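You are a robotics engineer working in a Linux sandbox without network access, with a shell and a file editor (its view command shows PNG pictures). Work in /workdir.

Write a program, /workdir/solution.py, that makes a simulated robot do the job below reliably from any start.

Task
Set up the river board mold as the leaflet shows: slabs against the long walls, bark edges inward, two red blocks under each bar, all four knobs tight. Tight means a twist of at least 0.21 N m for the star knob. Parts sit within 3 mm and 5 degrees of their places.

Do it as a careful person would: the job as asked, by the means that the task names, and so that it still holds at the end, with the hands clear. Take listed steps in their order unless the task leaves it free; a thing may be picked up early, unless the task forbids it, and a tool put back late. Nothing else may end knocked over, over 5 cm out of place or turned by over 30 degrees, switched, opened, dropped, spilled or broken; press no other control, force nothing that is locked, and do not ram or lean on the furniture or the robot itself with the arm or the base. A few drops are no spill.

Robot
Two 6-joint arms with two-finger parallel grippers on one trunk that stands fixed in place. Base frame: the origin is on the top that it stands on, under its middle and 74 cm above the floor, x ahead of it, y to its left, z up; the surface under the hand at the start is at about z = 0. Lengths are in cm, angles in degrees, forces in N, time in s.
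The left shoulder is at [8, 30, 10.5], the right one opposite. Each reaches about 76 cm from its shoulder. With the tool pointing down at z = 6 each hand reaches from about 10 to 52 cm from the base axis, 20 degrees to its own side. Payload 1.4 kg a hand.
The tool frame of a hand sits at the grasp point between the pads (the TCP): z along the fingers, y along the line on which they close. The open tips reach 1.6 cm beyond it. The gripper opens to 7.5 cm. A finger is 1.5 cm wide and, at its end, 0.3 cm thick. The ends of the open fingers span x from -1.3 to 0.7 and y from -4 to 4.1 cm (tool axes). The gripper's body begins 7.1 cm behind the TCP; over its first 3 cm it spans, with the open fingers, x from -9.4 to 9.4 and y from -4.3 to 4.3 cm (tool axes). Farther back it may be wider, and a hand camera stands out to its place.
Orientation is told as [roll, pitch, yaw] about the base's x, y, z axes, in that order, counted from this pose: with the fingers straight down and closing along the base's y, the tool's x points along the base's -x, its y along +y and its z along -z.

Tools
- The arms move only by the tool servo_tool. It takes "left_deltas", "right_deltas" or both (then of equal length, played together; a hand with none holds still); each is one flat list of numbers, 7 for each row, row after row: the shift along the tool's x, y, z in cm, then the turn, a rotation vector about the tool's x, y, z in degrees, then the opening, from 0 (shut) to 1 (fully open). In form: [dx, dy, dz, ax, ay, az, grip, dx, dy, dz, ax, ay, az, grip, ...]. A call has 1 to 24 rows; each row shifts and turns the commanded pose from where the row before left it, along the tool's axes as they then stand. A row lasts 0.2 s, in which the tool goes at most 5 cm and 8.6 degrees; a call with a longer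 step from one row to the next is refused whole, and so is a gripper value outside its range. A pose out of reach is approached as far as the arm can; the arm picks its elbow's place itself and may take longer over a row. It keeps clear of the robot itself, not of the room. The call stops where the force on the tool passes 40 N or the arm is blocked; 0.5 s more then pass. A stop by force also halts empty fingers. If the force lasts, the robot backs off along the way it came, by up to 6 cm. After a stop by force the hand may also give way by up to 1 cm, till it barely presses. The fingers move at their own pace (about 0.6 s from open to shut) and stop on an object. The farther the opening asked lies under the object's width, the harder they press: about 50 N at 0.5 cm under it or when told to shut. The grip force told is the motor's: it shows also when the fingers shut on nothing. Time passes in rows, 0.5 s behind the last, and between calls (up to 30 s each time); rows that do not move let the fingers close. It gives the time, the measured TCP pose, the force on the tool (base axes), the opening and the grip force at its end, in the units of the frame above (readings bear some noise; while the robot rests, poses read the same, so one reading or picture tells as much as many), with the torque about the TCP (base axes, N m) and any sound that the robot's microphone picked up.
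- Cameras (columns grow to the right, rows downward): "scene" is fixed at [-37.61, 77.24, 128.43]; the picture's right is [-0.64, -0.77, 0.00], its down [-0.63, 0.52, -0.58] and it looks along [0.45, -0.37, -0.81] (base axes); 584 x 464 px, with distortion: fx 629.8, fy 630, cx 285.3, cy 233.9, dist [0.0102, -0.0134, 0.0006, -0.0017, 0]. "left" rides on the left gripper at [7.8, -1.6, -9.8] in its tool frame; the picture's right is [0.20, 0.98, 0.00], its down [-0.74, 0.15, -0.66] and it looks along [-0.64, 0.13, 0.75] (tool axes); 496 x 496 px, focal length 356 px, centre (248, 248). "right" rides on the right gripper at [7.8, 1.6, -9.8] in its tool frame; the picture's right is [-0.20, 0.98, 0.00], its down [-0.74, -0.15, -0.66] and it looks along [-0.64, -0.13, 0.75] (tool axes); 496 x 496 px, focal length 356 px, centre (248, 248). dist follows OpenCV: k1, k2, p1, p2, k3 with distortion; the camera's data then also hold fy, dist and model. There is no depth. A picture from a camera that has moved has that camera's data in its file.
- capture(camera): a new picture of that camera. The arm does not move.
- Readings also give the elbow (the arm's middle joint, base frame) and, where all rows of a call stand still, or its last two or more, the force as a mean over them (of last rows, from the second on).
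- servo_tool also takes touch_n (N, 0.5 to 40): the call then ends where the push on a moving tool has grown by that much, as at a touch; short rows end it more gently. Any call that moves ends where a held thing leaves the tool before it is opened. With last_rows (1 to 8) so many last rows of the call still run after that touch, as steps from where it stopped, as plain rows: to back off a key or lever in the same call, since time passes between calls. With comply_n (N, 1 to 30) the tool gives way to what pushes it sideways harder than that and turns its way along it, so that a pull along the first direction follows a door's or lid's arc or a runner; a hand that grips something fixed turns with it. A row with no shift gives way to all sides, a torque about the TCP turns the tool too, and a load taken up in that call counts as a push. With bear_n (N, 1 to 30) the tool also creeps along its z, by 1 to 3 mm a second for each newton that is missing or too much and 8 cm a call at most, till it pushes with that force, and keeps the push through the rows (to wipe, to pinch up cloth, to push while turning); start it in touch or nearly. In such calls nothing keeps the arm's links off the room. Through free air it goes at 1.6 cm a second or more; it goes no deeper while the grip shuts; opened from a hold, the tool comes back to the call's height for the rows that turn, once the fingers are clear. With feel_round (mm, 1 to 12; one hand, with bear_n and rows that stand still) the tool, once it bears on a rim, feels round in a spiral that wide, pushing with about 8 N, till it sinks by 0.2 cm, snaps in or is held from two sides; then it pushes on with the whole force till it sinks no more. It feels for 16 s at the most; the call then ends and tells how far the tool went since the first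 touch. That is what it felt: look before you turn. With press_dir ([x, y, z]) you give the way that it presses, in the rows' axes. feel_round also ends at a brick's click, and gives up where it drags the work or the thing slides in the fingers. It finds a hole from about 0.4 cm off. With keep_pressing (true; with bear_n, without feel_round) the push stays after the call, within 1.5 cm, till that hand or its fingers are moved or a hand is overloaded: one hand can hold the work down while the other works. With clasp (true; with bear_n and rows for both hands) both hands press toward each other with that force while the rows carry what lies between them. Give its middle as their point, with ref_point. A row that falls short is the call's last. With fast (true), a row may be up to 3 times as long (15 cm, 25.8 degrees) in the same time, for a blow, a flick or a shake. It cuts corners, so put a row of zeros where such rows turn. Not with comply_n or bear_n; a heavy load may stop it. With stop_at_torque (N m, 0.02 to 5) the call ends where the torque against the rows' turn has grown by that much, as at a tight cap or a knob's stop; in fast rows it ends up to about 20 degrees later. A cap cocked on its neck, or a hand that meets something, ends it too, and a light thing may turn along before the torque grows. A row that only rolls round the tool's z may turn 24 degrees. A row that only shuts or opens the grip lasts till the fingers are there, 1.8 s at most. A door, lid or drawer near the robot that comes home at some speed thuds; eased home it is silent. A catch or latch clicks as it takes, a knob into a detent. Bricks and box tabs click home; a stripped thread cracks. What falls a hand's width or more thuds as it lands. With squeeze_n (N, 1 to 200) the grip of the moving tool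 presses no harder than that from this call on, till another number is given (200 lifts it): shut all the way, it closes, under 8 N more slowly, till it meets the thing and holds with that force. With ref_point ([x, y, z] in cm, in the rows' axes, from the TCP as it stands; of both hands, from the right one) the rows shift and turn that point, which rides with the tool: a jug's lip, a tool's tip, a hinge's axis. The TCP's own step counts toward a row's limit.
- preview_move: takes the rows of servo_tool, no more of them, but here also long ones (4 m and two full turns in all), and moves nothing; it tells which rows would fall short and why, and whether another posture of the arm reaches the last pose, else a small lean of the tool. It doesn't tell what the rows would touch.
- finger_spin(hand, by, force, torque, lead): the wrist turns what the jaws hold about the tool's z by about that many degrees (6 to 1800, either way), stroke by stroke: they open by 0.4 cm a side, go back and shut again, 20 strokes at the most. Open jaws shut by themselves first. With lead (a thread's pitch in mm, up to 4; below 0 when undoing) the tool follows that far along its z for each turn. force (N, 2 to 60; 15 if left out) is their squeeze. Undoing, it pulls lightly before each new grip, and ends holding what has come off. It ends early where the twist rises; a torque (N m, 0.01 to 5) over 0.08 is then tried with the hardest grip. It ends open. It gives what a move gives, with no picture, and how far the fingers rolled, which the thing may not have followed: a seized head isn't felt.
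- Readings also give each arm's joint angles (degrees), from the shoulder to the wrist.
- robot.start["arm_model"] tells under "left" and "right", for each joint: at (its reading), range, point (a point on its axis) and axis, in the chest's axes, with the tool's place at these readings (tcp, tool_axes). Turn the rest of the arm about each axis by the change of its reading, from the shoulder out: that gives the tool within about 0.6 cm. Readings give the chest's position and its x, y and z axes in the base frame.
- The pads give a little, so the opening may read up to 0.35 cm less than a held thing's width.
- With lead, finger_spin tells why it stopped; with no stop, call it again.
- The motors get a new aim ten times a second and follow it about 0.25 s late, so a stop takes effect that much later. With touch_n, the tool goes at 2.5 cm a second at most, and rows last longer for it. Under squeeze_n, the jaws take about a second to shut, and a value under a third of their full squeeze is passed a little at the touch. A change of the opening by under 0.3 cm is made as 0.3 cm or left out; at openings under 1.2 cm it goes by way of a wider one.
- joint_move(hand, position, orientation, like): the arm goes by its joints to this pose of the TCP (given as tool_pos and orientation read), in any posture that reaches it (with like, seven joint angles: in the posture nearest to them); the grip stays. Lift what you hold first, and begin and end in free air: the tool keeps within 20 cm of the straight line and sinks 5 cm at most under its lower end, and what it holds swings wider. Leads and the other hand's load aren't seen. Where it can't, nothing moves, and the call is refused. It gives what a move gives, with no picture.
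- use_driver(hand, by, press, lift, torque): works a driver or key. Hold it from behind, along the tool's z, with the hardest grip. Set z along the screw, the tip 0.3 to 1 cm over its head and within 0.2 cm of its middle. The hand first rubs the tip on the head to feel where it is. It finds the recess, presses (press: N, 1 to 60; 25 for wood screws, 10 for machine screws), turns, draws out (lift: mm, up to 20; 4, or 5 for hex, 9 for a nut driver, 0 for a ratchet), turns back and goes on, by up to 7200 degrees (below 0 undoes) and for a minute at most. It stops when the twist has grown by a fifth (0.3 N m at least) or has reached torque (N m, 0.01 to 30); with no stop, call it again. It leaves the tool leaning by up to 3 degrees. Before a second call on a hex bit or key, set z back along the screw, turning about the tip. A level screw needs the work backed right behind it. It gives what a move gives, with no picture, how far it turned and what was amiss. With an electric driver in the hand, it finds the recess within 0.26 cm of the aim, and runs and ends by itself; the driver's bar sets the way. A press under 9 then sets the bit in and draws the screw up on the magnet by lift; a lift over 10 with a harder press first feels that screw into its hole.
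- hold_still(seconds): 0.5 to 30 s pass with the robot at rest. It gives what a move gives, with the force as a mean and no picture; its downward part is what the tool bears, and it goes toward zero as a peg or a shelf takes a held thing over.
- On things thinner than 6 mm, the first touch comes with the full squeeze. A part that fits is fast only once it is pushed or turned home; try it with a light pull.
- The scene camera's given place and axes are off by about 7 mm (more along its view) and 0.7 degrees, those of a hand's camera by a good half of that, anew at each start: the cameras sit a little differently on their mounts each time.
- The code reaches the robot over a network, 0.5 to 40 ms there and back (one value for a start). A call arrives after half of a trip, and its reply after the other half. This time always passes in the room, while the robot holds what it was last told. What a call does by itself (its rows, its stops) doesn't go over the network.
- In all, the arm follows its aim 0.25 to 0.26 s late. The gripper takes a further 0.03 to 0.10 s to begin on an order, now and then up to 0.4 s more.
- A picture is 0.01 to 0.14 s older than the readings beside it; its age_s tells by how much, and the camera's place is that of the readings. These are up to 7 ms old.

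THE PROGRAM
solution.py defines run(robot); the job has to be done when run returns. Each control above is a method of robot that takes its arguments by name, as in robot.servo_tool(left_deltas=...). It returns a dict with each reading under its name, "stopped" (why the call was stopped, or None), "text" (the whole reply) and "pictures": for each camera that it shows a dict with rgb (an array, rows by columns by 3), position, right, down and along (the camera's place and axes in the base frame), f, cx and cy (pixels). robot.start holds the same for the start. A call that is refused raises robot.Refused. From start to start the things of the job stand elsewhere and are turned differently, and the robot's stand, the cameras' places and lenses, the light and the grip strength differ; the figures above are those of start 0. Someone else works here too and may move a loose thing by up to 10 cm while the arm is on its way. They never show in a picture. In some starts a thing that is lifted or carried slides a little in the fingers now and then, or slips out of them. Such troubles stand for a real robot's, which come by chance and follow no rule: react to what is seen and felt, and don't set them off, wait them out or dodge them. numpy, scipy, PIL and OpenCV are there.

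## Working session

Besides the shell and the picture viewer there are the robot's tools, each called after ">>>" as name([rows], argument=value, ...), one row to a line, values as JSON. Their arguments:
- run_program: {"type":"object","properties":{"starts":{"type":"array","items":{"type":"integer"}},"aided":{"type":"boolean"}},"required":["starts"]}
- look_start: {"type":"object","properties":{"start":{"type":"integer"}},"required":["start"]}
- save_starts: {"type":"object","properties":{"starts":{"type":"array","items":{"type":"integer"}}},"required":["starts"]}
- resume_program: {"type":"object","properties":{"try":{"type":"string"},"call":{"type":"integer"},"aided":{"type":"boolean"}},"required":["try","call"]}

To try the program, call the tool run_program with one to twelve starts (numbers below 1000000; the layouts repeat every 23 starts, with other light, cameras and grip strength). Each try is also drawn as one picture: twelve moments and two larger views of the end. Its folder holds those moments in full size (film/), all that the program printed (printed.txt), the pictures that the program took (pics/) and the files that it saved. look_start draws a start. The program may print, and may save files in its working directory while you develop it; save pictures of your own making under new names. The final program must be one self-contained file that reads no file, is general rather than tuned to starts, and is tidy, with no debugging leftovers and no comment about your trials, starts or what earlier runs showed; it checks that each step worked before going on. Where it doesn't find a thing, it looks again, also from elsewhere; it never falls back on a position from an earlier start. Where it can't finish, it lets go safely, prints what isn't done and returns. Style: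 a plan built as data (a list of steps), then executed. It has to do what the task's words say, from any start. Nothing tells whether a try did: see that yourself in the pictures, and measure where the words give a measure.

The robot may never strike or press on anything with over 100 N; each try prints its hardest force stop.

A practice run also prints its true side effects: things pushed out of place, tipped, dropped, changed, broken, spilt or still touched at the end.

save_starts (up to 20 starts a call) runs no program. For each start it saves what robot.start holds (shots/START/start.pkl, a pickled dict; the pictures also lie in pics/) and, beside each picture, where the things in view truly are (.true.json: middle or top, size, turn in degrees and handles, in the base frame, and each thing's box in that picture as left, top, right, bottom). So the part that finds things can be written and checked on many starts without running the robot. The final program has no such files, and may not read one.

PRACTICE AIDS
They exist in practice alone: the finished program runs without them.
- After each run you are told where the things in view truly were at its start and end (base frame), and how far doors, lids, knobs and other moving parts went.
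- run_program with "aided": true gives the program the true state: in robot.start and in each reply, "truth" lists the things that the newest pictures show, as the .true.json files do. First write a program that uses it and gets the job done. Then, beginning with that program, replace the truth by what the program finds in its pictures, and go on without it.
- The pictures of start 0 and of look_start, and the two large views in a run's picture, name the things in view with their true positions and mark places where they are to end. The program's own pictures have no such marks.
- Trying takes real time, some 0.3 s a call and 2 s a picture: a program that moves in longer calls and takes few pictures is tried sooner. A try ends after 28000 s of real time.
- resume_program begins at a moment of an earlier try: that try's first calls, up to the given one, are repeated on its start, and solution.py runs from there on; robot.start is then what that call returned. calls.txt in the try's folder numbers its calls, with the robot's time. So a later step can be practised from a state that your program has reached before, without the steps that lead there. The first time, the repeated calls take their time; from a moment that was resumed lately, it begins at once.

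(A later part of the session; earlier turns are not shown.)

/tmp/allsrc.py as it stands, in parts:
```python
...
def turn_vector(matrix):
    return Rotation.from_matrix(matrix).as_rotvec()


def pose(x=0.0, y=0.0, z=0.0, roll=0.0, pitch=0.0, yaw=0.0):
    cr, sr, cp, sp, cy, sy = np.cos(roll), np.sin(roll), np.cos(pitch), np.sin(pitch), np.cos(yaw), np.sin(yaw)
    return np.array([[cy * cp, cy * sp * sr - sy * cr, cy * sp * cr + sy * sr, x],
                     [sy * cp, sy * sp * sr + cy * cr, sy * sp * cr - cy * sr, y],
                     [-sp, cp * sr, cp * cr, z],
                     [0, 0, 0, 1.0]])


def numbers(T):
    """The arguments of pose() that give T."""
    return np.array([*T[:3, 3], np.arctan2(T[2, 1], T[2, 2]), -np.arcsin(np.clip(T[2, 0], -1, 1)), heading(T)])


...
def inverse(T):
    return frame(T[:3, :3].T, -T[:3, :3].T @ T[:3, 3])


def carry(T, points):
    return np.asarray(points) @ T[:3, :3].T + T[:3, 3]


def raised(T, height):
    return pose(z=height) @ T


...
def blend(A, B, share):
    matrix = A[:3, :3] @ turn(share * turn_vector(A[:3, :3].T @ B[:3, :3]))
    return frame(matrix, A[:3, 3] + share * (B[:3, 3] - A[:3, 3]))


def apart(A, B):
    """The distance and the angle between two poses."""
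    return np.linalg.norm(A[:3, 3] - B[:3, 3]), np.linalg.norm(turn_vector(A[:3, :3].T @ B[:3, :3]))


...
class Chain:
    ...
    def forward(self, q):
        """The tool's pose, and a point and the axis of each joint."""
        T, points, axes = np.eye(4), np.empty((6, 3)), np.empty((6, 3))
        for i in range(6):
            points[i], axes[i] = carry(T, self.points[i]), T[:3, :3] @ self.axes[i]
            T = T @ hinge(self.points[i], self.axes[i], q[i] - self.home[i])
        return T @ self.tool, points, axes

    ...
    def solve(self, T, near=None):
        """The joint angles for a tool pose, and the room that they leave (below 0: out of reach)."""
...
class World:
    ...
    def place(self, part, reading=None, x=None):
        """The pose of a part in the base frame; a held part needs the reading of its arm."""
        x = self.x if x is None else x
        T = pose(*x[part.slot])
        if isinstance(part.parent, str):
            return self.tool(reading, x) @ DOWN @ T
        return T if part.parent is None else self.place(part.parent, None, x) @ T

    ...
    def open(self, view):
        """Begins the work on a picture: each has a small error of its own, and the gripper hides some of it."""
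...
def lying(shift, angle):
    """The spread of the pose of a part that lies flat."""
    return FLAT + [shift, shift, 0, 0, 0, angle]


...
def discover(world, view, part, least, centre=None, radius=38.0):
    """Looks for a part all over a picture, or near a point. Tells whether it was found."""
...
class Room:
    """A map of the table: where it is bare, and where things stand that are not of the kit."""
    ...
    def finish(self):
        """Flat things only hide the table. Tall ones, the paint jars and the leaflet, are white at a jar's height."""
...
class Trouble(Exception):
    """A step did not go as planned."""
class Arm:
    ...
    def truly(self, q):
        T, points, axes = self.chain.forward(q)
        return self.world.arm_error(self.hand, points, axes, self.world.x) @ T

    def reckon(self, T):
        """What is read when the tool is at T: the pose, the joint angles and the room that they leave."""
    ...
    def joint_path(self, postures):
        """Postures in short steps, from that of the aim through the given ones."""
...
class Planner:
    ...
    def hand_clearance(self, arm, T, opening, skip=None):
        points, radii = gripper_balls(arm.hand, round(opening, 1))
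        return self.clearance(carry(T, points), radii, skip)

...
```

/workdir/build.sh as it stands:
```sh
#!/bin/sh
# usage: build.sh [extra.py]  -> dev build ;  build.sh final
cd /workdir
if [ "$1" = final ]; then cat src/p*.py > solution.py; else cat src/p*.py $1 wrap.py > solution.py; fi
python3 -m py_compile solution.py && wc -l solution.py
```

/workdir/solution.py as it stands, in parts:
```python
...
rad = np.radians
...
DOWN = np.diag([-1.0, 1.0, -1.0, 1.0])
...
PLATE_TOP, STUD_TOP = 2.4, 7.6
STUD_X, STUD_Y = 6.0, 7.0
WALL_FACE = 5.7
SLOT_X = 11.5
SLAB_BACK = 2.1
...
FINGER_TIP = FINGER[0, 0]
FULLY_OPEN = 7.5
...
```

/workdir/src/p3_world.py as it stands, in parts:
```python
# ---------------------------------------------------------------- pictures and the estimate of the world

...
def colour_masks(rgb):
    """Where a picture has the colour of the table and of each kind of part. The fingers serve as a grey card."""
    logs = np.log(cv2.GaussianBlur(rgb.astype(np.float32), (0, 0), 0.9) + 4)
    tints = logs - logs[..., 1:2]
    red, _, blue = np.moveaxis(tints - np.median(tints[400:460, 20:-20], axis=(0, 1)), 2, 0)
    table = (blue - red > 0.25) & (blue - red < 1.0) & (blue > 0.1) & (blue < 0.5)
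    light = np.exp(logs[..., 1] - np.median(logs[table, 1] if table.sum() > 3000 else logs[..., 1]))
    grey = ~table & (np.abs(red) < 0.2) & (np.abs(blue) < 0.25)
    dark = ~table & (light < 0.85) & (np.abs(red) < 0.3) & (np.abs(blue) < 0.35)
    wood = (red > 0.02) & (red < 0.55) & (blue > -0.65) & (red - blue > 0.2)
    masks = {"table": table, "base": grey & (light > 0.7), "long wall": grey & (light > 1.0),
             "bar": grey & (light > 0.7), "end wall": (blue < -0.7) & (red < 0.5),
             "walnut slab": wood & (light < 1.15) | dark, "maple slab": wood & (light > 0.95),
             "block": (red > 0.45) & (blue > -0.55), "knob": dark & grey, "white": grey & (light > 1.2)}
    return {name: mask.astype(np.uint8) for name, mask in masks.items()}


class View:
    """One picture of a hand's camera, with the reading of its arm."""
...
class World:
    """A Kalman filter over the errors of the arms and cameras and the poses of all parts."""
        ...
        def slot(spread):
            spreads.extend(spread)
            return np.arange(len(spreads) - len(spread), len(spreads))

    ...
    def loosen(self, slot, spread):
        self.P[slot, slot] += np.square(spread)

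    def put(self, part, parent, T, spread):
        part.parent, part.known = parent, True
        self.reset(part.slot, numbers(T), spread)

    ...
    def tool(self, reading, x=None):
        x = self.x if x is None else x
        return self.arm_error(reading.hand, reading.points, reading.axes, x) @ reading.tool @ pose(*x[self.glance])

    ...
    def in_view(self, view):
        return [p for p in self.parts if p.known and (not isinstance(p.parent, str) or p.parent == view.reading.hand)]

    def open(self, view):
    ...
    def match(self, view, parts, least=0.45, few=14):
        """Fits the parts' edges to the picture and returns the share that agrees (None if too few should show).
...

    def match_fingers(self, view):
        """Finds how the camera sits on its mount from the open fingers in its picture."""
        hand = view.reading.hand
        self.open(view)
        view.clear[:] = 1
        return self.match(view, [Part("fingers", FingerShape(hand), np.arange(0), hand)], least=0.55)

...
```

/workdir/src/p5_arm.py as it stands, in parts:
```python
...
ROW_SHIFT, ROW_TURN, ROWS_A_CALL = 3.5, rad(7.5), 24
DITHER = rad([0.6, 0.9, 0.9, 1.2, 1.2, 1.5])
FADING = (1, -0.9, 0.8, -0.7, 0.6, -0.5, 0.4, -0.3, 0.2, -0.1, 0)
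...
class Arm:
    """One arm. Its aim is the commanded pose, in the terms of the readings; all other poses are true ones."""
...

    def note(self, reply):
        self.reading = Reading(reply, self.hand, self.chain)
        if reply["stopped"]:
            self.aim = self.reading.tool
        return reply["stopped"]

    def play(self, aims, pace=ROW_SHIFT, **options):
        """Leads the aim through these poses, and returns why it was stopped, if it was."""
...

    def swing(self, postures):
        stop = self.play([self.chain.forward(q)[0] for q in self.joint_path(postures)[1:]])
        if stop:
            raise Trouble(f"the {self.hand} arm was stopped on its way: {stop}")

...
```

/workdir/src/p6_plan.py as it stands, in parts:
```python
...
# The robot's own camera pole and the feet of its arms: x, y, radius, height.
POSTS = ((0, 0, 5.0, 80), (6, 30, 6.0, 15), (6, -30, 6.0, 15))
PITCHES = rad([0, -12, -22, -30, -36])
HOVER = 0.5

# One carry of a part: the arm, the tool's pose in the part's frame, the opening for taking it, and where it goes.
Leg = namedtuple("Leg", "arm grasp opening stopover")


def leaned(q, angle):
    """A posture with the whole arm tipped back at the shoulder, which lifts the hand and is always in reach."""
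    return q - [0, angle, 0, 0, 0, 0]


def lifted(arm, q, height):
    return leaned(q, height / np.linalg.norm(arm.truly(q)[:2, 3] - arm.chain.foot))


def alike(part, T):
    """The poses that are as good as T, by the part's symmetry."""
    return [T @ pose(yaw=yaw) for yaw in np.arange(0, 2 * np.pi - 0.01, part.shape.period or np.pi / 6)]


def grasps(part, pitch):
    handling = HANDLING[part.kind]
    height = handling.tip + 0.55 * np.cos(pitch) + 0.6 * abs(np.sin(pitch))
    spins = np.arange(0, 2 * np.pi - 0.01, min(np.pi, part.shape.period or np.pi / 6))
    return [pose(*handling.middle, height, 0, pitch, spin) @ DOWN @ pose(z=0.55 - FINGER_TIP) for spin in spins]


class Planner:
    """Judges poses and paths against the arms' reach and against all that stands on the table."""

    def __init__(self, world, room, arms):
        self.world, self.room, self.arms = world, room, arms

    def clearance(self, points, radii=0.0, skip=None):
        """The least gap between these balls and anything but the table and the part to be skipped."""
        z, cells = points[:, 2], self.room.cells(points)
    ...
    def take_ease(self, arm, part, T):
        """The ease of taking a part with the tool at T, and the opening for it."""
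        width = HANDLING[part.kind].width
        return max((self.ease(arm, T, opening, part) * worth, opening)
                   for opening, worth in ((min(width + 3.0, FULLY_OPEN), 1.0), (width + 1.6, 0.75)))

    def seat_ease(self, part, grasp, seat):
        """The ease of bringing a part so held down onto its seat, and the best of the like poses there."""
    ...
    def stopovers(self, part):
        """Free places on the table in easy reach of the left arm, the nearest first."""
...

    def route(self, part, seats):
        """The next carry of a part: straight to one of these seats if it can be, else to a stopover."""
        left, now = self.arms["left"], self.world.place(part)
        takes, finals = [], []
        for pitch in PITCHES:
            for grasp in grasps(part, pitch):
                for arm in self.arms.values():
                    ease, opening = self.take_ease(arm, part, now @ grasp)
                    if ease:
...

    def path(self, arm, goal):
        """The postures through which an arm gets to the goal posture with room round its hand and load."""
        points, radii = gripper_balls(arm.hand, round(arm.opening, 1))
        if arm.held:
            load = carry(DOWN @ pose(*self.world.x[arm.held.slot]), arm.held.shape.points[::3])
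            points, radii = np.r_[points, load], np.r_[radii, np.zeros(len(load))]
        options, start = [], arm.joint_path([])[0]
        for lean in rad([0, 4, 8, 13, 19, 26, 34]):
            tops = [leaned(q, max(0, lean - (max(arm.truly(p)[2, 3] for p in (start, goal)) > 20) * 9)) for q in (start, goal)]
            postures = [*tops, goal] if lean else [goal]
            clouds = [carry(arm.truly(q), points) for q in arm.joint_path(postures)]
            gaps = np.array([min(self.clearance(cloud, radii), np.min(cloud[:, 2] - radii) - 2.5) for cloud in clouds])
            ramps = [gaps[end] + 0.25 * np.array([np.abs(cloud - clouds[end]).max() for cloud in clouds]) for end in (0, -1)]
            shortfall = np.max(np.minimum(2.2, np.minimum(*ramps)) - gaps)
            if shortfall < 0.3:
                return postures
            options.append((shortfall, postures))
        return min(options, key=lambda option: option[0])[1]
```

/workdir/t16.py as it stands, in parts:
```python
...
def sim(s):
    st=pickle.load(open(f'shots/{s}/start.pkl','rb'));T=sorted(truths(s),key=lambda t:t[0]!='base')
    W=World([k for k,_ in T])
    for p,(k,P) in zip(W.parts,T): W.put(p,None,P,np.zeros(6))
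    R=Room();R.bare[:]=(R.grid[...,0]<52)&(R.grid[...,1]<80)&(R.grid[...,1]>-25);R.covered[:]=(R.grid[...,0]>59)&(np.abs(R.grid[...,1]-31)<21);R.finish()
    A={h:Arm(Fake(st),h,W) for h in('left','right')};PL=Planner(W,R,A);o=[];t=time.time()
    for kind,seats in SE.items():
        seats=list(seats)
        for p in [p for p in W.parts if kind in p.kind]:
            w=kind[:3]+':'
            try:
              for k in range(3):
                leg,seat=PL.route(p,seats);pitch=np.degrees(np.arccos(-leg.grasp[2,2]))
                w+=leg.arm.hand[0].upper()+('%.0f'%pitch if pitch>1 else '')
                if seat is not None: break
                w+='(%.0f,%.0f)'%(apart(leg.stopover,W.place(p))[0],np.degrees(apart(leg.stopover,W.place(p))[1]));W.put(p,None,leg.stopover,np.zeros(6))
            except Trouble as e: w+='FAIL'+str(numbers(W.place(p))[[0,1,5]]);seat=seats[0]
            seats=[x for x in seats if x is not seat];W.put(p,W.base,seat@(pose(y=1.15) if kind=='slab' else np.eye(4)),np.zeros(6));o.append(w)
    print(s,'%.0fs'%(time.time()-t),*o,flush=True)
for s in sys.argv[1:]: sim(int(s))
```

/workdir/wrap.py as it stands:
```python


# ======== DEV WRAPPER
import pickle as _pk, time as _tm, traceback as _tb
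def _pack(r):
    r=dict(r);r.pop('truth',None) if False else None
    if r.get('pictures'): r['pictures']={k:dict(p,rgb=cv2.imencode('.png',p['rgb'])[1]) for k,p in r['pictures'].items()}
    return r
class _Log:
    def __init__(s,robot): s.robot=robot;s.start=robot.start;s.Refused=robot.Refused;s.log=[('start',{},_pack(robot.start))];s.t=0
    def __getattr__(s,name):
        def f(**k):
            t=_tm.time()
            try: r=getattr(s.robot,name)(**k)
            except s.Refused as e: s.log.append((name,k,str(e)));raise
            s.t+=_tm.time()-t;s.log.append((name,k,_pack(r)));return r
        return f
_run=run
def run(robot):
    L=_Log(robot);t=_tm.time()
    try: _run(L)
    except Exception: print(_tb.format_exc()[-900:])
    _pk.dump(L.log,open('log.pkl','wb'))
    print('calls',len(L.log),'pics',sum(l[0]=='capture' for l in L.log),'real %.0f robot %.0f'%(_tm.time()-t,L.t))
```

View /workdir/view/a.png

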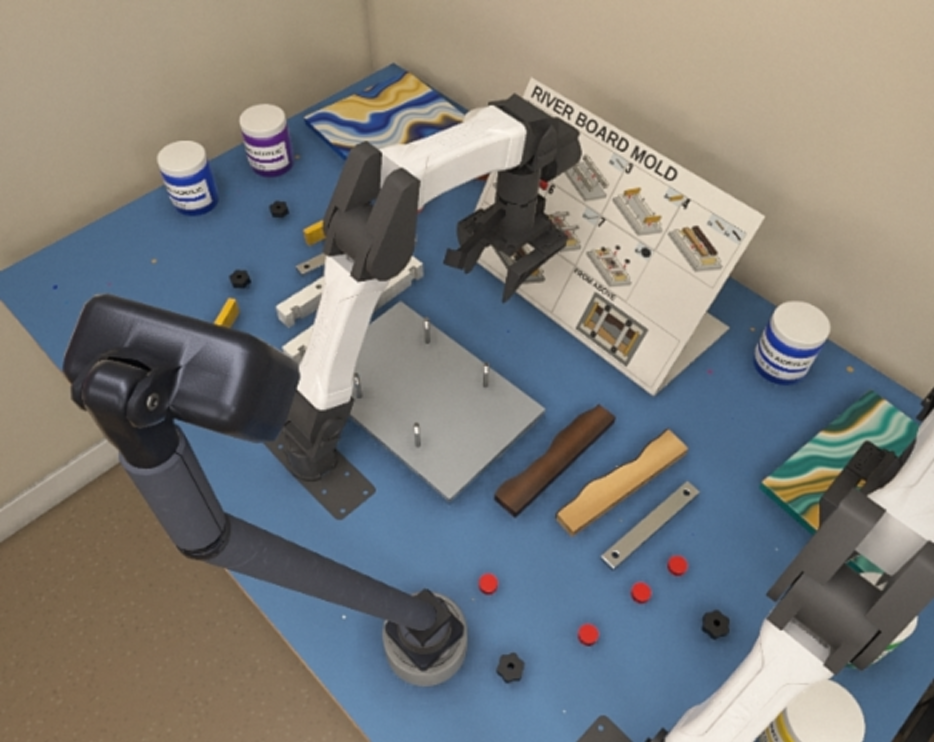

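```bash
cd /workdir && python3 - <<'E'
s=open('src/p6_plan.py').read()
s=s.replace("(6, 30, 6.0, 15), (6, -30, 6.0, 15)","(6, 30, 4.8, 13.5), (6, -30, 4.8, 13.5)")
s=s.replace('''# One carry of a part: the arm, the tool's pose in the part's frame, the opening for taking it, and where it goes.
Leg = namedtuple("Leg", "arm grasp opening stopover")
''','''# A way to take a part: the tool's pose in the part's frame before and after the fingers shut, and their opening.
Take = namedtuple("Take", "arm approach grasp opening")
''')
i=s.index('class Planner')
s=s[:i]+'''def rolled(part, grasp, roll):
    """A grasp tipped about a thin part's length. The part tips with it as the fingers shut."""
    pivot = HANDLING[part.kind].tip + 1.0
    return pose(z=pivot + 1.2 * abs(np.sin(roll)), roll=roll) @ pose(z=-pivot) @ grasp


'''+s[i:]
i=s.index('    def route(');j=s.index('    def path(')
s=s[:i]+'''    def takes(self, part):
        """The ways to take a part from where it lies, the best first."""
        now, found = self.world.place(part), []
        for rolls in ([0], rad([-12, 12]), rad([-22, 22])) if part.kind == "end wall" else ([0],):
            for roll, pitch, arm in itertools.product(rolls, PITCHES, self.arms.values()):
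                for grasp in grasps(part, pitch):
                    approach = rolled(part, grasp, roll)
                    ease, opening = self.take_ease(arm, part, now @ approach)
                    found += [(ease + 2 * pitch, Take(arm, approach, grasp, opening))] if ease else []
            if found:
                break
        return [take for _, take in sorted(found, key=lambda option: -option[0])]

    def route(self, part, seats):
        """The next carry of a part: a take, and either one of these seats or a stopover on the table."""
        left, takes = self.arms["left"], self.takes(part)
        steepest = np.cos(rad(5 if part.kind == "knob" else 25))
        for take in takes:
            if take.arm is left and -take.grasp[2, 2] > steepest:
                ease, index = max((self.seat_ease(part, take.grasp, seat)[0], i) for i, seat in enumerate(seats))
                if ease:
                    return take, seats[index], None
        finals = [grasp for grasp in grasps(part, 0) if any(self.seat_ease(part, grasp, seat)[0] for seat in seats)]
        for wanted in (1.6, 0.01) if takes and finals else ():
            for spot in self.stopovers(part):
                if any(self.take_ease(left, part, spot @ grasp)[0] > wanted for grasp in finals):
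                    for take, goal in itertools.product(takes[:3], alike(part, spot)):
                        if self.ease(take.arm, goal @ take.grasp, take.opening, part) > wanted:
                            return take, None, goal
        raise Trouble(f"no way to carry the {part.kind} was found")

'''+s[j:]
s=s.replace('''        options, start = [], arm.joint_path([])[0]
        for lean in rad([0, 4, 8, 13, 19, 26, 34]):
            tops = [leaned(q, max(0, lean - (max(arm.truly(p)[2, 3] for p in (start, goal)) > 20) * 9)) for q in (start, goal)]
            postures = [*tops, goal] if lean else [goal]
''','''        options, ends = [], (arm.joint_path([])[0], goal)
        heights = [arm.truly(q)[2, 3] for q in ends]
        for level in [h for h in (0, 9, 11, 13, 15.5, 18, 21, 25, 30) if h == 0 or h > min(heights)]:
            postures = [lifted(arm, q, max(0, level - height)) for q, height in zip(ends, heights)] + [goal]
''')
s=s.replace('''    return leaned(q, height / np.linalg.norm(arm.truly(q)[:2, 3] - arm.chain.foot))''',
'''    """The posture with the whole arm tipped back at the shoulder, which lifts the hand and is always in reach."""
    return q - [0, min(0.5, height / np.linalg.norm(arm.truly(q)[:2, 3] - arm.chain.points[0, :2])), 0, 0, 0, 0]''')
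i=s.index('def leaned');j=s.index('def lifted')
s=s[:i]+s[j:]
s=s.replace('arm.chain.points[0, :2]','arm.chain.foot')
open('src/p6_plan.py','w').write(s)
s=open('t16.py').read()
s=s.replace("leg,seat=PL.route(p,seats);pitch=np.degrees(np.arccos(-leg.grasp[2,2]))","leg,seat,stop=PL.route(p,seats);pitch=np.degrees(np.arccos(-leg.grasp[2,2]));roll=np.degrees(apart(leg.grasp,leg.approach)[1])").replace("leg.stopover","stop").replace("if pitch>1 else '')","if pitch>1 else '')+('r%.0f'%roll if roll>1 else '')").replace("print(s,'%.0fs'%(time.time()-t),*o","print(s,'%.0fs'%(time.time()-t),*[w for w in o if w[4:]!='L']")
open('t16.py','w').write(s)
E
export OMP_NUM_THREADS=1 OPENBLAS_NUM_THREADS=1; (timeout 500 python3 t16.py 2 6 8 12 14 16 18 20 22 > /tmp/a.txt 2>&1 &  timeout 500 python3 t16.py 3 5 7 9 11 13 15 17 19 21 > /tmp/b.txt 2>&1; wait); cat /tmp/a.txt /tmp/b.txt
```

```text
2 8s lon:L(16,30)L end:L22 blo:L22 blo:R(16,176)L bar:L12 kno:L22(14,78)L kno:L22(13,69)L
6 8s lon:L(2,30)L end:L30(18,0)L sla:L(6,60)L blo:L22 blo:R22(17,71)L
8 6s
12 9s lon:L(4,30)L end:L22 sla:L(6,30)L blo:L12 blo:R(19,74)L blo:R12(16,5)L bar:L12 kno:R(15,9)L
14 7s lon:L(11,30)L end:L36(27,0)L blo:R36(5,103)L bar:L12 kno:L22(14,62)L kno:R(21,4)L
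16 7s lon:L(6,30)L end:L12 end:L36r12(30,0)L sla:L(5,30)L blo:L22 blo:L22 kno:L22(14,28)L
18 11s lon:L(28,30)L blo:R36(5,49)L blo:R(21,115)L blo:R22(16,21)L bar:L12 kno:R(13,76)L
20 6s end:L30r12(22,0)L blo:L22 bar:L12 kno:L22(14,80)L kno:R(10,146)L
22 7s lon:L(0,30)L end:L30(22,0)L sla:L(20,30)L blo:R(22,162)L blo:L22
3 7s lon:L(10,30)L end:L12 blo:L22 blo:R(19,164)L
5 8s end:L36r12(30,0)L blo:L22 blo:R(19,4)L bar:L12 kno:L22(13,78)L kno:L12(11,30)L
7 6s lon:L(5,30)L end:Lr12 sla:L12 blo:L12 blo:L22
9 8s lon:L(3,30)L end:FAIL[41.   68.6   1.15] sla:L(4,30)L blo:L12 blo:R(21,62)L kno:L22(15,45)L kno:R(14,72)L
11 7s end:Lr12 blo:R(22,76)L blo:L22 kno:L22(12,28)L
13 5s lon:L22(21,0)L end:L22 blo:L22 bar:R(17,0)L kno:R(22,108)L kno:R(27,173)L
15 9s lon:L(27,0)L end:L12 sla:R(12,30)L blo:R(14,7)L blo:L22 blo:R(16,116)L bar:R(13,0)L kno:R(25,73)L
17 8s lon:L(3,30)L end:L22 end:L12 sla:L(14,0)L blo:L22 blo:R30(22,14)L kno:L36(19,71)L kno:R(11,95)L
19 6s end:L22 blo:L12 blo:R(16,17)L kno:L22(11,22)L
21 8s lon:L(29,0)L sla:L(3,30)L blo:L12 blo:R22(17,38)L bar:L12 kno:L30(16,74)L
```

```bash
cd /workdir && cat > t18.py <<'E'
exec(open('t16.py').read().replace("for s in sys.argv[1:]: sim(int(s))","").replace("except Trouble as e:","except Trouble as e: dbg(PL,p,seats);raise\n            except KeyError:"))
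def dbg(PL,p,seats):
    print(len(PL.takes(p)));a=PL.arms['left']
    for g in grasps(p,0):
        T=PL.world.place(PL.world.base)@seats[0]@g;_,q,room=a.reckon(T);print(T[:3,3],np.degrees(q),np.degrees(room),np.degrees(a.reckon(raised(T,3.7))[2]),PL.hand_clearance(a,T,1.8,p),PL.hand_clearance(a,a.truly(lifted(a,q,3)),1.8,p),np.degrees(lifted(a,q,3)-q))
sim(9)
E
python3 t18.py 2>&1 | head -4
```

```text
3
[16.9  28.4   4.75] [ 28.93 -33.53 145.76  67.78  90.   -62.07] 20.218229572310076 11.365768585270624 0.778685296000074 0.1732706510146137 [  0.  -15.6   0.    0.    0.    0. ]
[16.9  28.4   4.75] [-14.36 -36.56 146.95  69.61  90.    74.64] 18.38626770629826 9.70741355492988 0.7624057373720848 0.10915871931382115 [  0.  -15.6   0.    0.    0.    0. ]
Traceback (most recent call last):
```

```bash
cd /workdir && python3 - <<'E'
s=open('src/p6_plan.py').read()
i=s.index('def lifted');j=s.index('def alike')
s=s[:i]+s[j:]
s=s.replace('lifted(arm, q,','arm.lifted(q,')
open('src/p6_plan.py','w').write(s)
s=open('src/p5_arm.py').read()
i=s.index('    def note(')
s=s[:i]+'''    def lifted(self, q, height):
        """A posture with the hand higher: straight up as far as it reaches, then by tipping the whole arm back."""
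        T = self.chain.forward(q)[0]
        for share in (1, 0.66, 0.33):
            higher, room = self.chain.solve(raised(T, share * height), q)
            if room > rad(2) and higher[2] > rad(8):
                break
        else:
            higher, share = q, 0
        return higher - [0, min(0.5, (1 - share) * height / np.linalg.norm(T[:2, 3] - self.chain.foot)), 0, 0, 0, 0]

'''+s[i:]
i=s.index('    def swing(')
s=s[:i]+'''    def go(self, aims, pace=ROW_SHIFT):
        stop = self.play(aims, pace)
        if stop:
            raise Trouble(f"the {self.hand} arm was stopped: {stop}")

    def swing(self, postures):
        self.go([self.chain.forward(q)[0] for q in self.joint_path(postures)[1:]])

    def lift(self, height):
        self.swing([self.lifted(self.joint_path([])[0], height)])

    def glide(self, T, pace=1.5):
        """Takes the tool to a pose along a straight line."""
        self.go([self.reckon(T)[0]], pace)

    def shaken(self, aims, sizes):
        """The aims with a to and fro of all joints laid over them, which frees the joints from their friction."""
        q = self.chain.solve(aims[0], self.reading.q)[0]
        back = inverse(self.chain.forward(q)[0])
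        return [aim @ back @ self.chain.forward(q + size * DITHER)[0] for aim, size in zip(aims, sizes)]

    def settle(self, T, within=0.2, tries=2):
        """Brings the tool to rest at a pose in free air, till the readings agree with it."""
        wanted = self.reckon(T)[0]
        for again in range(tries):
            self.go([wanted] + self.shaken([wanted] * len(FADING), FADING), 1.5)
            distance, angle = apart(wanted, self.reading.tool)
            print('   settle %s %s' % (10*(self.reading.tool-wanted)[:3,3], np.degrees(turn_vector(self.reading.tool[:3,:3]@wanted[:3,:3].T))))  #DEV
            self.aim = blend(self.aim, self.reading.tool, 0.7 if again else 1)
            if distance + 6 * angle < within:
                break

    def grip(self, opening):
        self.opening = opening
        self.go([self.aim])

    def picture(self):
        view = View(self.robot.capture(camera=self.hand)["pictures"][self.hand], self.reading)
        self.world.open(view)
        return view


'''
s=s.replace("DITHER = rad([0.6, 0.9, 0.9, 1.2, 1.2, 1.5])","DITHER = rad([0.6, 0.9, -0.9, 1.1, 1.1, 1.4])")
open('src/p5_arm.py','w').write(s)
s=open('src/p3_world.py').read()
s=s.replace('''        return [p for p in self.parts if p.known and (not isinstance(p.parent, str) or p.parent == view.reading.hand)]
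''','''        owners = (None, view.reading.hand, self.base if self.base.known else None)
        return [part for part in self.parts if part.known and part.parent in owners]
''')
s=s.replace('''    def match_fingers(''','''    def follow(self, view, parts, spreads, least):
        """Matches parts of which the first may have moved, by the least of these spreads that explains the picture."""
        before, share = self.P.copy(), None
        for spread in spreads:
            self.loosen(parts[0].slot, spread)
            share = self.match(view, parts, least)
            if share is not None and share >= least:
                break
            self.P = before.copy()
        print('   follow',parts[0].kind,share and round(share,2),spread[0])  #DEV
        return None if share is None else share >= least

    def match_fingers(''')
open('src/p3_world.py','w').write(s)
E
cat > src/p7_work.py <<'E'
# ---------------------------------------------------------------- the work

KIT = ["base"] + ["long wall"] * 2 + ["walnut slab", "maple slab"] + ["end wall", "bar"] * 2 + ["block", "knob"] * 4


def vantage(swing, reach, side):
    """A posture from which a hand's camera looks steeply down, to the inner (1) or outer (-1) side of its arm."""
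    shoulder, elbow, wrist, tilt = {"near": (-28, 102, 82, 22), "middle": (-10, 88, 81, 22), "far": (10, 66, 78, 27)}[reach]
    return rad([swing, shoulder, elbow, wrist, 90 - side * tilt, side * 104])


VANTAGES = {
    "left": [vantage(0, "near", -1), vantage(-20, "near", -1), vantage(-55, "middle", -1), vantage(-60, "far", -1),
             vantage(-40, "far", -1), vantage(-70, "far", 1), vantage(-90, "near", 1), vantage(-45, "near", 1),
             vantage(5, "middle", 1)],
    "right": [vantage(40, "middle", 1), vantage(45, "near", 1), vantage(15, "near", 1), vantage(-15, "near", 1),
              vantage(20, "middle", 1), vantage(45, "middle", -1)]}
PARKED = {"left": vantage(-25, "near", 1), "right": vantage(-30, "near", -1)}

STILL = np.r_[0.03, 0.03, 0, 0, 0, rad(0.1)]
IN_HAND = np.r_[0.3, 0.1, 0.3, rad([1.5, 2.5, 1.5])]
SEATED = np.r_[0.12, 0.12, 0.12, rad([0.7, 0.7, 1.0])]
SLAB_GAP = 1.15
KNOB_TORQUE = 0.32


class Workshop:
    """The two arms, what is known of the table, and the skills that the plan calls on."""

    def __init__(self, robot):
        self.robot, self.world, self.room = robot, World(KIT), Room()
        self.arms = {hand: Arm(robot, hand, self.world) for hand in ("left", "right")}
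        self.left = self.arms["left"]
        self.planner = Planner(self.world, self.room, self.arms)

    # ---- looking

    def survey(self):
        """Finds the errors of arms and cameras, the parts, and what else stands on the table."""
        world, views = self.world, []
        for hand, arm in self.arms.items():
            world.match_fingers(View(self.robot.start["pictures"][hand], arm.reading))
            arm.swing([arm.lifted(arm.reading.q, 6), PARKED[hand] if hand == "right" else VANTAGES[hand][0]])
        for hand, arm in self.arms.items():
            for q in VANTAGES[hand]:
                arm.swing([q])
                views.append(arm.picture())
            arm.swing([PARKED[hand]])
        prior = world.P.copy()
        for view in views:
            self.read(view, least=0.8)
        world.P = prior
        for part in world.parts:
            world.loosen(part.slot, lying(2.0, rad(6)))
        for view in views:
            self.read(view, least=0.62)
            self.room.add(world, view)
        self.room.finish()
        print('survey',sum(p.known for p in world.parts),np.degrees(world.x[:6]))  #DEV

    def read(self, view, least):
        """Sets a picture right by the parts that are known, and looks for the others in it."""
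        world = self.world
        world.open(view)
        known = world.in_view(view)
        share = world.match(view, known) if known else None
        absent = set()
        for part in world.parts if share is None or share > 0.45 else ():
            if not part.known and part.kind not in absent and not discover(world, view, part, least):
                absent.add(part.kind)

    def seek(self, part):
        """Looks for a part from above, first where it was last and then all over the table."""
        world, last = self.world, self.world.place(part)[:2, 3]
        part.known = False
        looks = [(arm, q + [shift, 0, 0, 0, 0, 0], shift) for shift in (0, rad(-11))
                 for hand, arm in self.arms.items() for q in VANTAGES[hand]]
        looks.sort(key=lambda look: np.linalg.norm(look[0].truly(look[1])[:2, 3] - last) - 200 * look[2])
        for arm, q, _ in looks:
            self.travel(arm, q)
            view = arm.picture()
            if discover(world, view, part, 0.62):
                return
        raise Trouble(f"the {part.kind} was not found")

    def sight_loose(self, arm, part):
        """Looks at a part that lies on the table."""
        world, view = self.world, arm.picture()
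        if not (world.follow(view, [part], [lying(0.5, rad(2.5))], 0.7)
                or discover(world, view, part, 0.62, world.place(part)[:2, 3], 13)):
            self.seek(part)

    def sight_held(self, arm, view):
        """Measures how the part sits in the fingers."""
        part = arm.held
        if abs(arm.reading.opening - HANDLING[part.kind].width) > 0.75:
            raise Trouble(f"the {part.kind} is not in the fingers")
        if not self.world.follow(view, [part], [0.25 * IN_HAND, IN_HAND, IN_HAND * [3, 1, 2, 1, 4, 1]], 0.65):
            raise Trouble(f"the {part.kind} does not show in the fingers")
        print('   held',np.r_[self.world.x[part.slot[:3]],np.degrees(self.world.x[part.slot[3:]])],arm.reading.opening)  #DEV

    def sight_mold(self, view):
        """Sets the picture right by the base and what is seated on it."""
        world = self.world
        parts = [world.base] + [part for part in world.parts if part.known and part.parent is world.base]
        if world.follow(view, parts, [STILL, lying(0.4, rad(1.5))], 0.55) is False:
            raise Trouble("the mold is not where it was")

    # ---- carrying

    def travel(self, arm, q):
        """Takes an arm to a posture, with the other one out of its way."""
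        for other in self.arms.values():
            if other is not arm and np.abs(other.reading.q - PARKED[other.hand]).max() > 0.1:
                other.swing(self.planner.path(other, PARKED[other.hand]))
        arm.swing(self.planner.path(arm, q))

    def travel_over(self, arm, T, height):
        _, q, room = arm.reckon(T)
        if room < 0:
            raise Trouble(f"the {arm.hand} arm does not reach")
        self.travel(arm, arm.lifted(q, height))

    def grasp_of(self, arm):
        """The tool's pose in the frame of the part that it holds."""
        return inverse(DOWN @ pose(*self.world.x[arm.held.slot]))

    def pick(self, part, take):
        """Takes a part from the table. Tells whether it did: it does not if the part was moved meanwhile."""
        world, arm = self.world, take.arm
        planned, height = world.place(part), part.shape.height + 1.3
        arm.opening = take.opening
        self.travel_over(arm, planned @ take.approach, height)
        here = arm.reading
        self.sight_loose(arm, part)
        now = world.place(part)
        if part.shape.round:
            now = min(alike(part, now), key=lambda T: apart(T, planned)[1])
        distance, angle = apart(now, planned)
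        print(' pick',part.kind,arm.hand,numbers(now)[[0,1,5]],'moved %.2f %.1f'%(distance,np.degrees(angle)))  #DEV
        T = now @ take.approach
        if arm.reading is not here or distance > 1.5 or angle > rad(15) or arm.reckon(T)[2] < rad(0.5):
            return False
        q = arm.reckon(T)[1]
        arm.swing([arm.lifted(q, height), arm.lifted(q, 0.6)])
        arm.settle(T)
        arm.grip(0)
        arm.held = part
        world.put(part, arm.hand, DOWN @ inverse(take.grasp), IN_HAND)
        arm.lift(2.5)
        self.sight_held(arm, arm.picture())
        return True

    def let_go(self, arm, opening, parent, T, spread):
        """Opens the fingers on a part that rests at T."""
        part = arm.held
        arm.aim = blend(arm.aim, arm.reading.tool, 0.5)
        arm.grip(opening)
        arm.held = None
        self.world.put(part, parent, T, spread)

    def set_down(self, arm, goal, opening):
        """Puts the held part on the table."""
        part = arm.held
        self.travel_over(arm, goal @ self.grasp_of(arm), 2.5)
        self.sight_held(arm, arm.picture())
        T = goal @ self.grasp_of(arm)
        arm.settle(raised(T, 0.6), tries=1)
        arm.glide(raised(T, -0.5), pace=0.3)
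        x, y, *_, yaw = numbers(self.world.place(part, arm.reading))
        print(' set down',numbers(self.world.place(part, arm.reading)))  #DEV
        self.let_go(arm, opening, None, pose(x, y, yaw=yaw), lying(0.2, rad(1.5)))
        arm.lift(part.shape.height + 1.5)

    def fetch(self, part, seats):
        """Gets a part into the left hand, held so that it can go on one of these seats. Returns that seat."""
        for _ in range(7):
            if not part.known:
                self.seek(part)
            take, seat, stopover = self.planner.route(part, seats)
            if self.pick(part, take):
                if seat is not None:
                    return seat
                self.set_down(take.arm, stopover, take.opening)
        raise Trouble(f"the {part.kind} could not be taken")

    # ---- seating

    def tool_for(self, goal):
        """Where the tool has to be for the held part to be at this pose in the mold."""
        return self.world.place(self.world.base) @ goal @ self.grasp_of(self.left)

    def offset(self, part, goal):
        """How far a part is off a pose in the mold: the shift of its middle, and the worst miss of its two ends."""
        world = self.world
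        T = inverse(world.place(world.base) @ goal) @ world.place(part, self.left.reading)
        ends = np.array([[-1, 0, 0], [1, 0, 0]]) * min(part.shape.high[0], STUD_Y) * (not part.shape.round)
        return T[:3, 3], np.abs(carry(T, ends) - ends).max(axis=0)

    def look_down(self):
        view = self.left.picture()
        self.sight_held(self.left, view)
        self.sight_mold(view)

    def align(self, goal, within):
        """Brings the held part to a pose over the mold, by its pictures."""
        arm = self.left
        for _ in range(3):
            arm.settle(self.tool_for(goal), within=0.15)
            self.look_down()
            shift, miss = self.offset(arm.held, goal)
            print('  align',10*shift,10*miss)  #DEV
            if miss[:2].max() < within:
                return

    def sink(self, goal, sway=0.0):
        """Lowers the held part to a pose with trembling joints, swaying about it if asked. Returns what is left."""
        arm = self.left
        start, end = arm.aim, arm.reckon(self.tool_for(goal))[0]
        count = max(6, int(apart(start, end)[0] / 0.45))
        aims = [blend(start, end, (i + 1) / count) for i in range(count)]
        sizes = 0.6 * (-1) ** np.arange(count + 2) * np.r_[np.ones(count), 0.6, 0]
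        aims = arm.shaken(aims + [end] * 2, sizes)
        for i in range(16 if sway else 0):
            size = sway * min(1, (i + 1) / 3, (15 - i) / 6)
            aims.append(pose(size * np.cos(1.1 * i), size * np.sin(1.1 * i)) @ end @ pose(yaw=size * np.sin(1.9 * i) / 12))
        arm.go(aims)
        shift, miss = self.offset(arm.held, goal)
        print('  sink',sway,10*shift,10*miss,arm.reading.force)  #DEV
        return shift[2]

    def insert(self, goal):
        """Leads the held part through its entry and down onto its seat."""
        arm = self.left
        entry = HANDLING[arm.held.kind].entry
        for _ in range(4):
            self.align(raised(goal, entry + HOVER), within=0.07)
            if any(self.sink(raised(goal, entry - 0.8), sway) < 0.4 for sway in (0, 0.45, 0.75)):
                if any(self.sink(raised(goal, -0.45), sway) < 0.65 for sway in (0, 0.4)):
                    return
            self.look_down()
            arm.glide(self.tool_for(raised(goal, entry + HOVER)), pace=0.6)
        raise Trouble(f"the {arm.held.kind} does not go in")

    def bring(self, part, seat):
        """Carries the held part to well over its seat, and returns the pose that it is to take there."""
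        arm, entry = self.left, HANDLING[part.kind].entry
        ease, goal = self.planner.seat_ease(part, self.grasp_of(arm), seat)
        if not ease:
            raise Trouble(f"the {part.kind} cannot be seated as it is held")
        self.travel_over(arm, self.tool_for(raised(goal, entry + HOVER)), 1.5)
        self.look_down()
        return goal

    def release(self, goal, spare):
        """Lets go of a seated part and draws the fingers up."""
        arm, part = self.left, self.left.held
        self.let_go(arm, arm.reading.opening + spare, self.world.base, goal, SEATED)
        arm.lift(max(3.0, HANDLING[part.kind].entry + 0.5))

    def inspect(self, part, goal):
        """Looks at a seated part and returns how far its ends are off their places."""
        arm = self.left
        arm.opening = FULLY_OPEN
        arm.lift(2.0)
        view = arm.picture()
        part.known = False
        self.sight_mold(view)
        part.known = True
        if not self.world.follow(view, [part], [0 * SEATED, 4 * SEATED], 0.6):
            raise Trouble(f"the {part.kind} does not show at its place")
        shift, miss = self.offset(part, goal)
        print(' INSPECT',part.kind,10*shift,10*miss)  #DEV
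        return shift, miss

    def fit(self, part, seat):
        """Seats a wall or a bar."""
        goal = self.bring(part, seat)
        self.insert(goal)
        self.release(goal, 1.4)
        self.inspect(part, goal)

    def lay_slab(self, part, seat):
        """Lowers a slab a finger's width off its wall, then pushes it there."""
        arm = self.left
        goal = self.bring(part, seat)
        self.insert(goal)
        self.release(goal, 0.7)
        home = goal @ pose(y=SLAB_GAP)
        for extra in (0.5, 0.9, 1.3):
            handling = HANDLING[part.kind]
            bark = self.world.place(self.world.base) @ home @ pose(handling.middle[0], SLAB_BACK - handling.width - 0.4, 0.6 + FINGER_TIP)
            spin = min((DOWN, pose(yaw=np.pi) @ DOWN), key=lambda T: apart(bark @ T, arm.tool())[1])
            start = bark @ pose(y=-SLAB_GAP - 0.7) @ spin
            arm.opening = 0
            arm.swing([arm.lifted(arm.reckon(start)[1], 3.5)])
            arm.settle(raised(start, 2.0), tries=1)
            arm.glide(start, pace=0.6)
            arm.glide(bark @ pose(y=extra) @ spin, pace=0.25)
            print('  push',numbers(inverse(bark)@arm.tool())[:3],arm.reading.force)  #DEV
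            arm.glide(bark @ pose(y=-0.7) @ spin, pace=0.6)
            arm.lift(3.5)
            self.world.put(part, self.world.base, home, SEATED)
            if self.inspect(part, home)[1][1] < 0.17:
                return

    def lay_block(self, part, seat):
        goal = self.bring(part, seat)
        self.align(raised(goal, HOVER), within=0.1)
        self.sink(raised(goal, -0.25))
        self.release(goal, 1.2)
        self.inspect(part, goal)

    def screw(self, part, seat):
        arm = self.left
        goal = self.bring(part, seat)
        entry = HANDLING[part.kind].entry
        self.align(raised(goal, entry + HOVER), within=0.07)
        self.sink(raised(goal, entry - 0.6))


def unused():
    pass


E
cat > src/p8_run.py <<'E'
# ---------------------------------------------------------------- the plan

Step = namedtuple("Step", "name kinds seats skill")
ACROSS = np.pi / 2

PLAN = [
    Step("long walls over the studs", ["long wall"] * 2,
         [pose(yaw=side) @ pose(0, STUD_Y, PLATE_TOP) for side in (0, np.pi)], Workshop.fit),
    Step("end walls into the slots", ["end wall"] * 2,
         [pose(x, 0, PLATE_TOP, yaw=ACROSS) for x in (-SLOT_X, SLOT_X)], Workshop.fit),
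    Step("slabs against the long walls", ["walnut slab", "maple slab"],
         [pose(yaw=side) @ pose(0, WALL_FACE - SLAB_BACK - SLAB_GAP, PLATE_TOP) for side in (0, np.pi)], Workshop.lay_slab),
    Step("blocks on the slabs", ["block"] * 4,
         [pose(x, y, SLAB_TOP) for x in (-STUD_X, STUD_X) for y in (-BLOCK_Y, BLOCK_Y)], Workshop.lay_block),
    Step("bars over the studs", ["bar"] * 2,
         [pose(x, 0, WALL_TOP, yaw=ACROSS) for x in (-STUD_X, STUD_X)], Workshop.fit),
    Step("knobs tight", ["knob"] * 4,
         [pose(x, y, BAR_TOP) for x in (-STUD_X, STUD_X) for y in (-STUD_Y, STUD_Y)], Workshop.screw),
]


def run(robot):
    np.set_printoptions(precision=2,suppress=True,linewidth=200)  #DEV
    shop = Workshop(robot)
    shop.survey()
    for step in PLAN:
        seats = list(step.seats)
        parts = [part for part in shop.world.parts if part.kind in step.kinds]
        parts.sort(key=lambda part: np.linalg.norm(shop.world.place(part)[:2, 3] - shop.left.chain.foot))
        for part in parts:
            seat = shop.fetch(part, seats)
            step.skill(shop, part, seat)
            seats = [other for other in seats if other is not seat]
            if part.kind == "knob": return  #DEV
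E
./build.sh
```

```text
1358 solution.py
```

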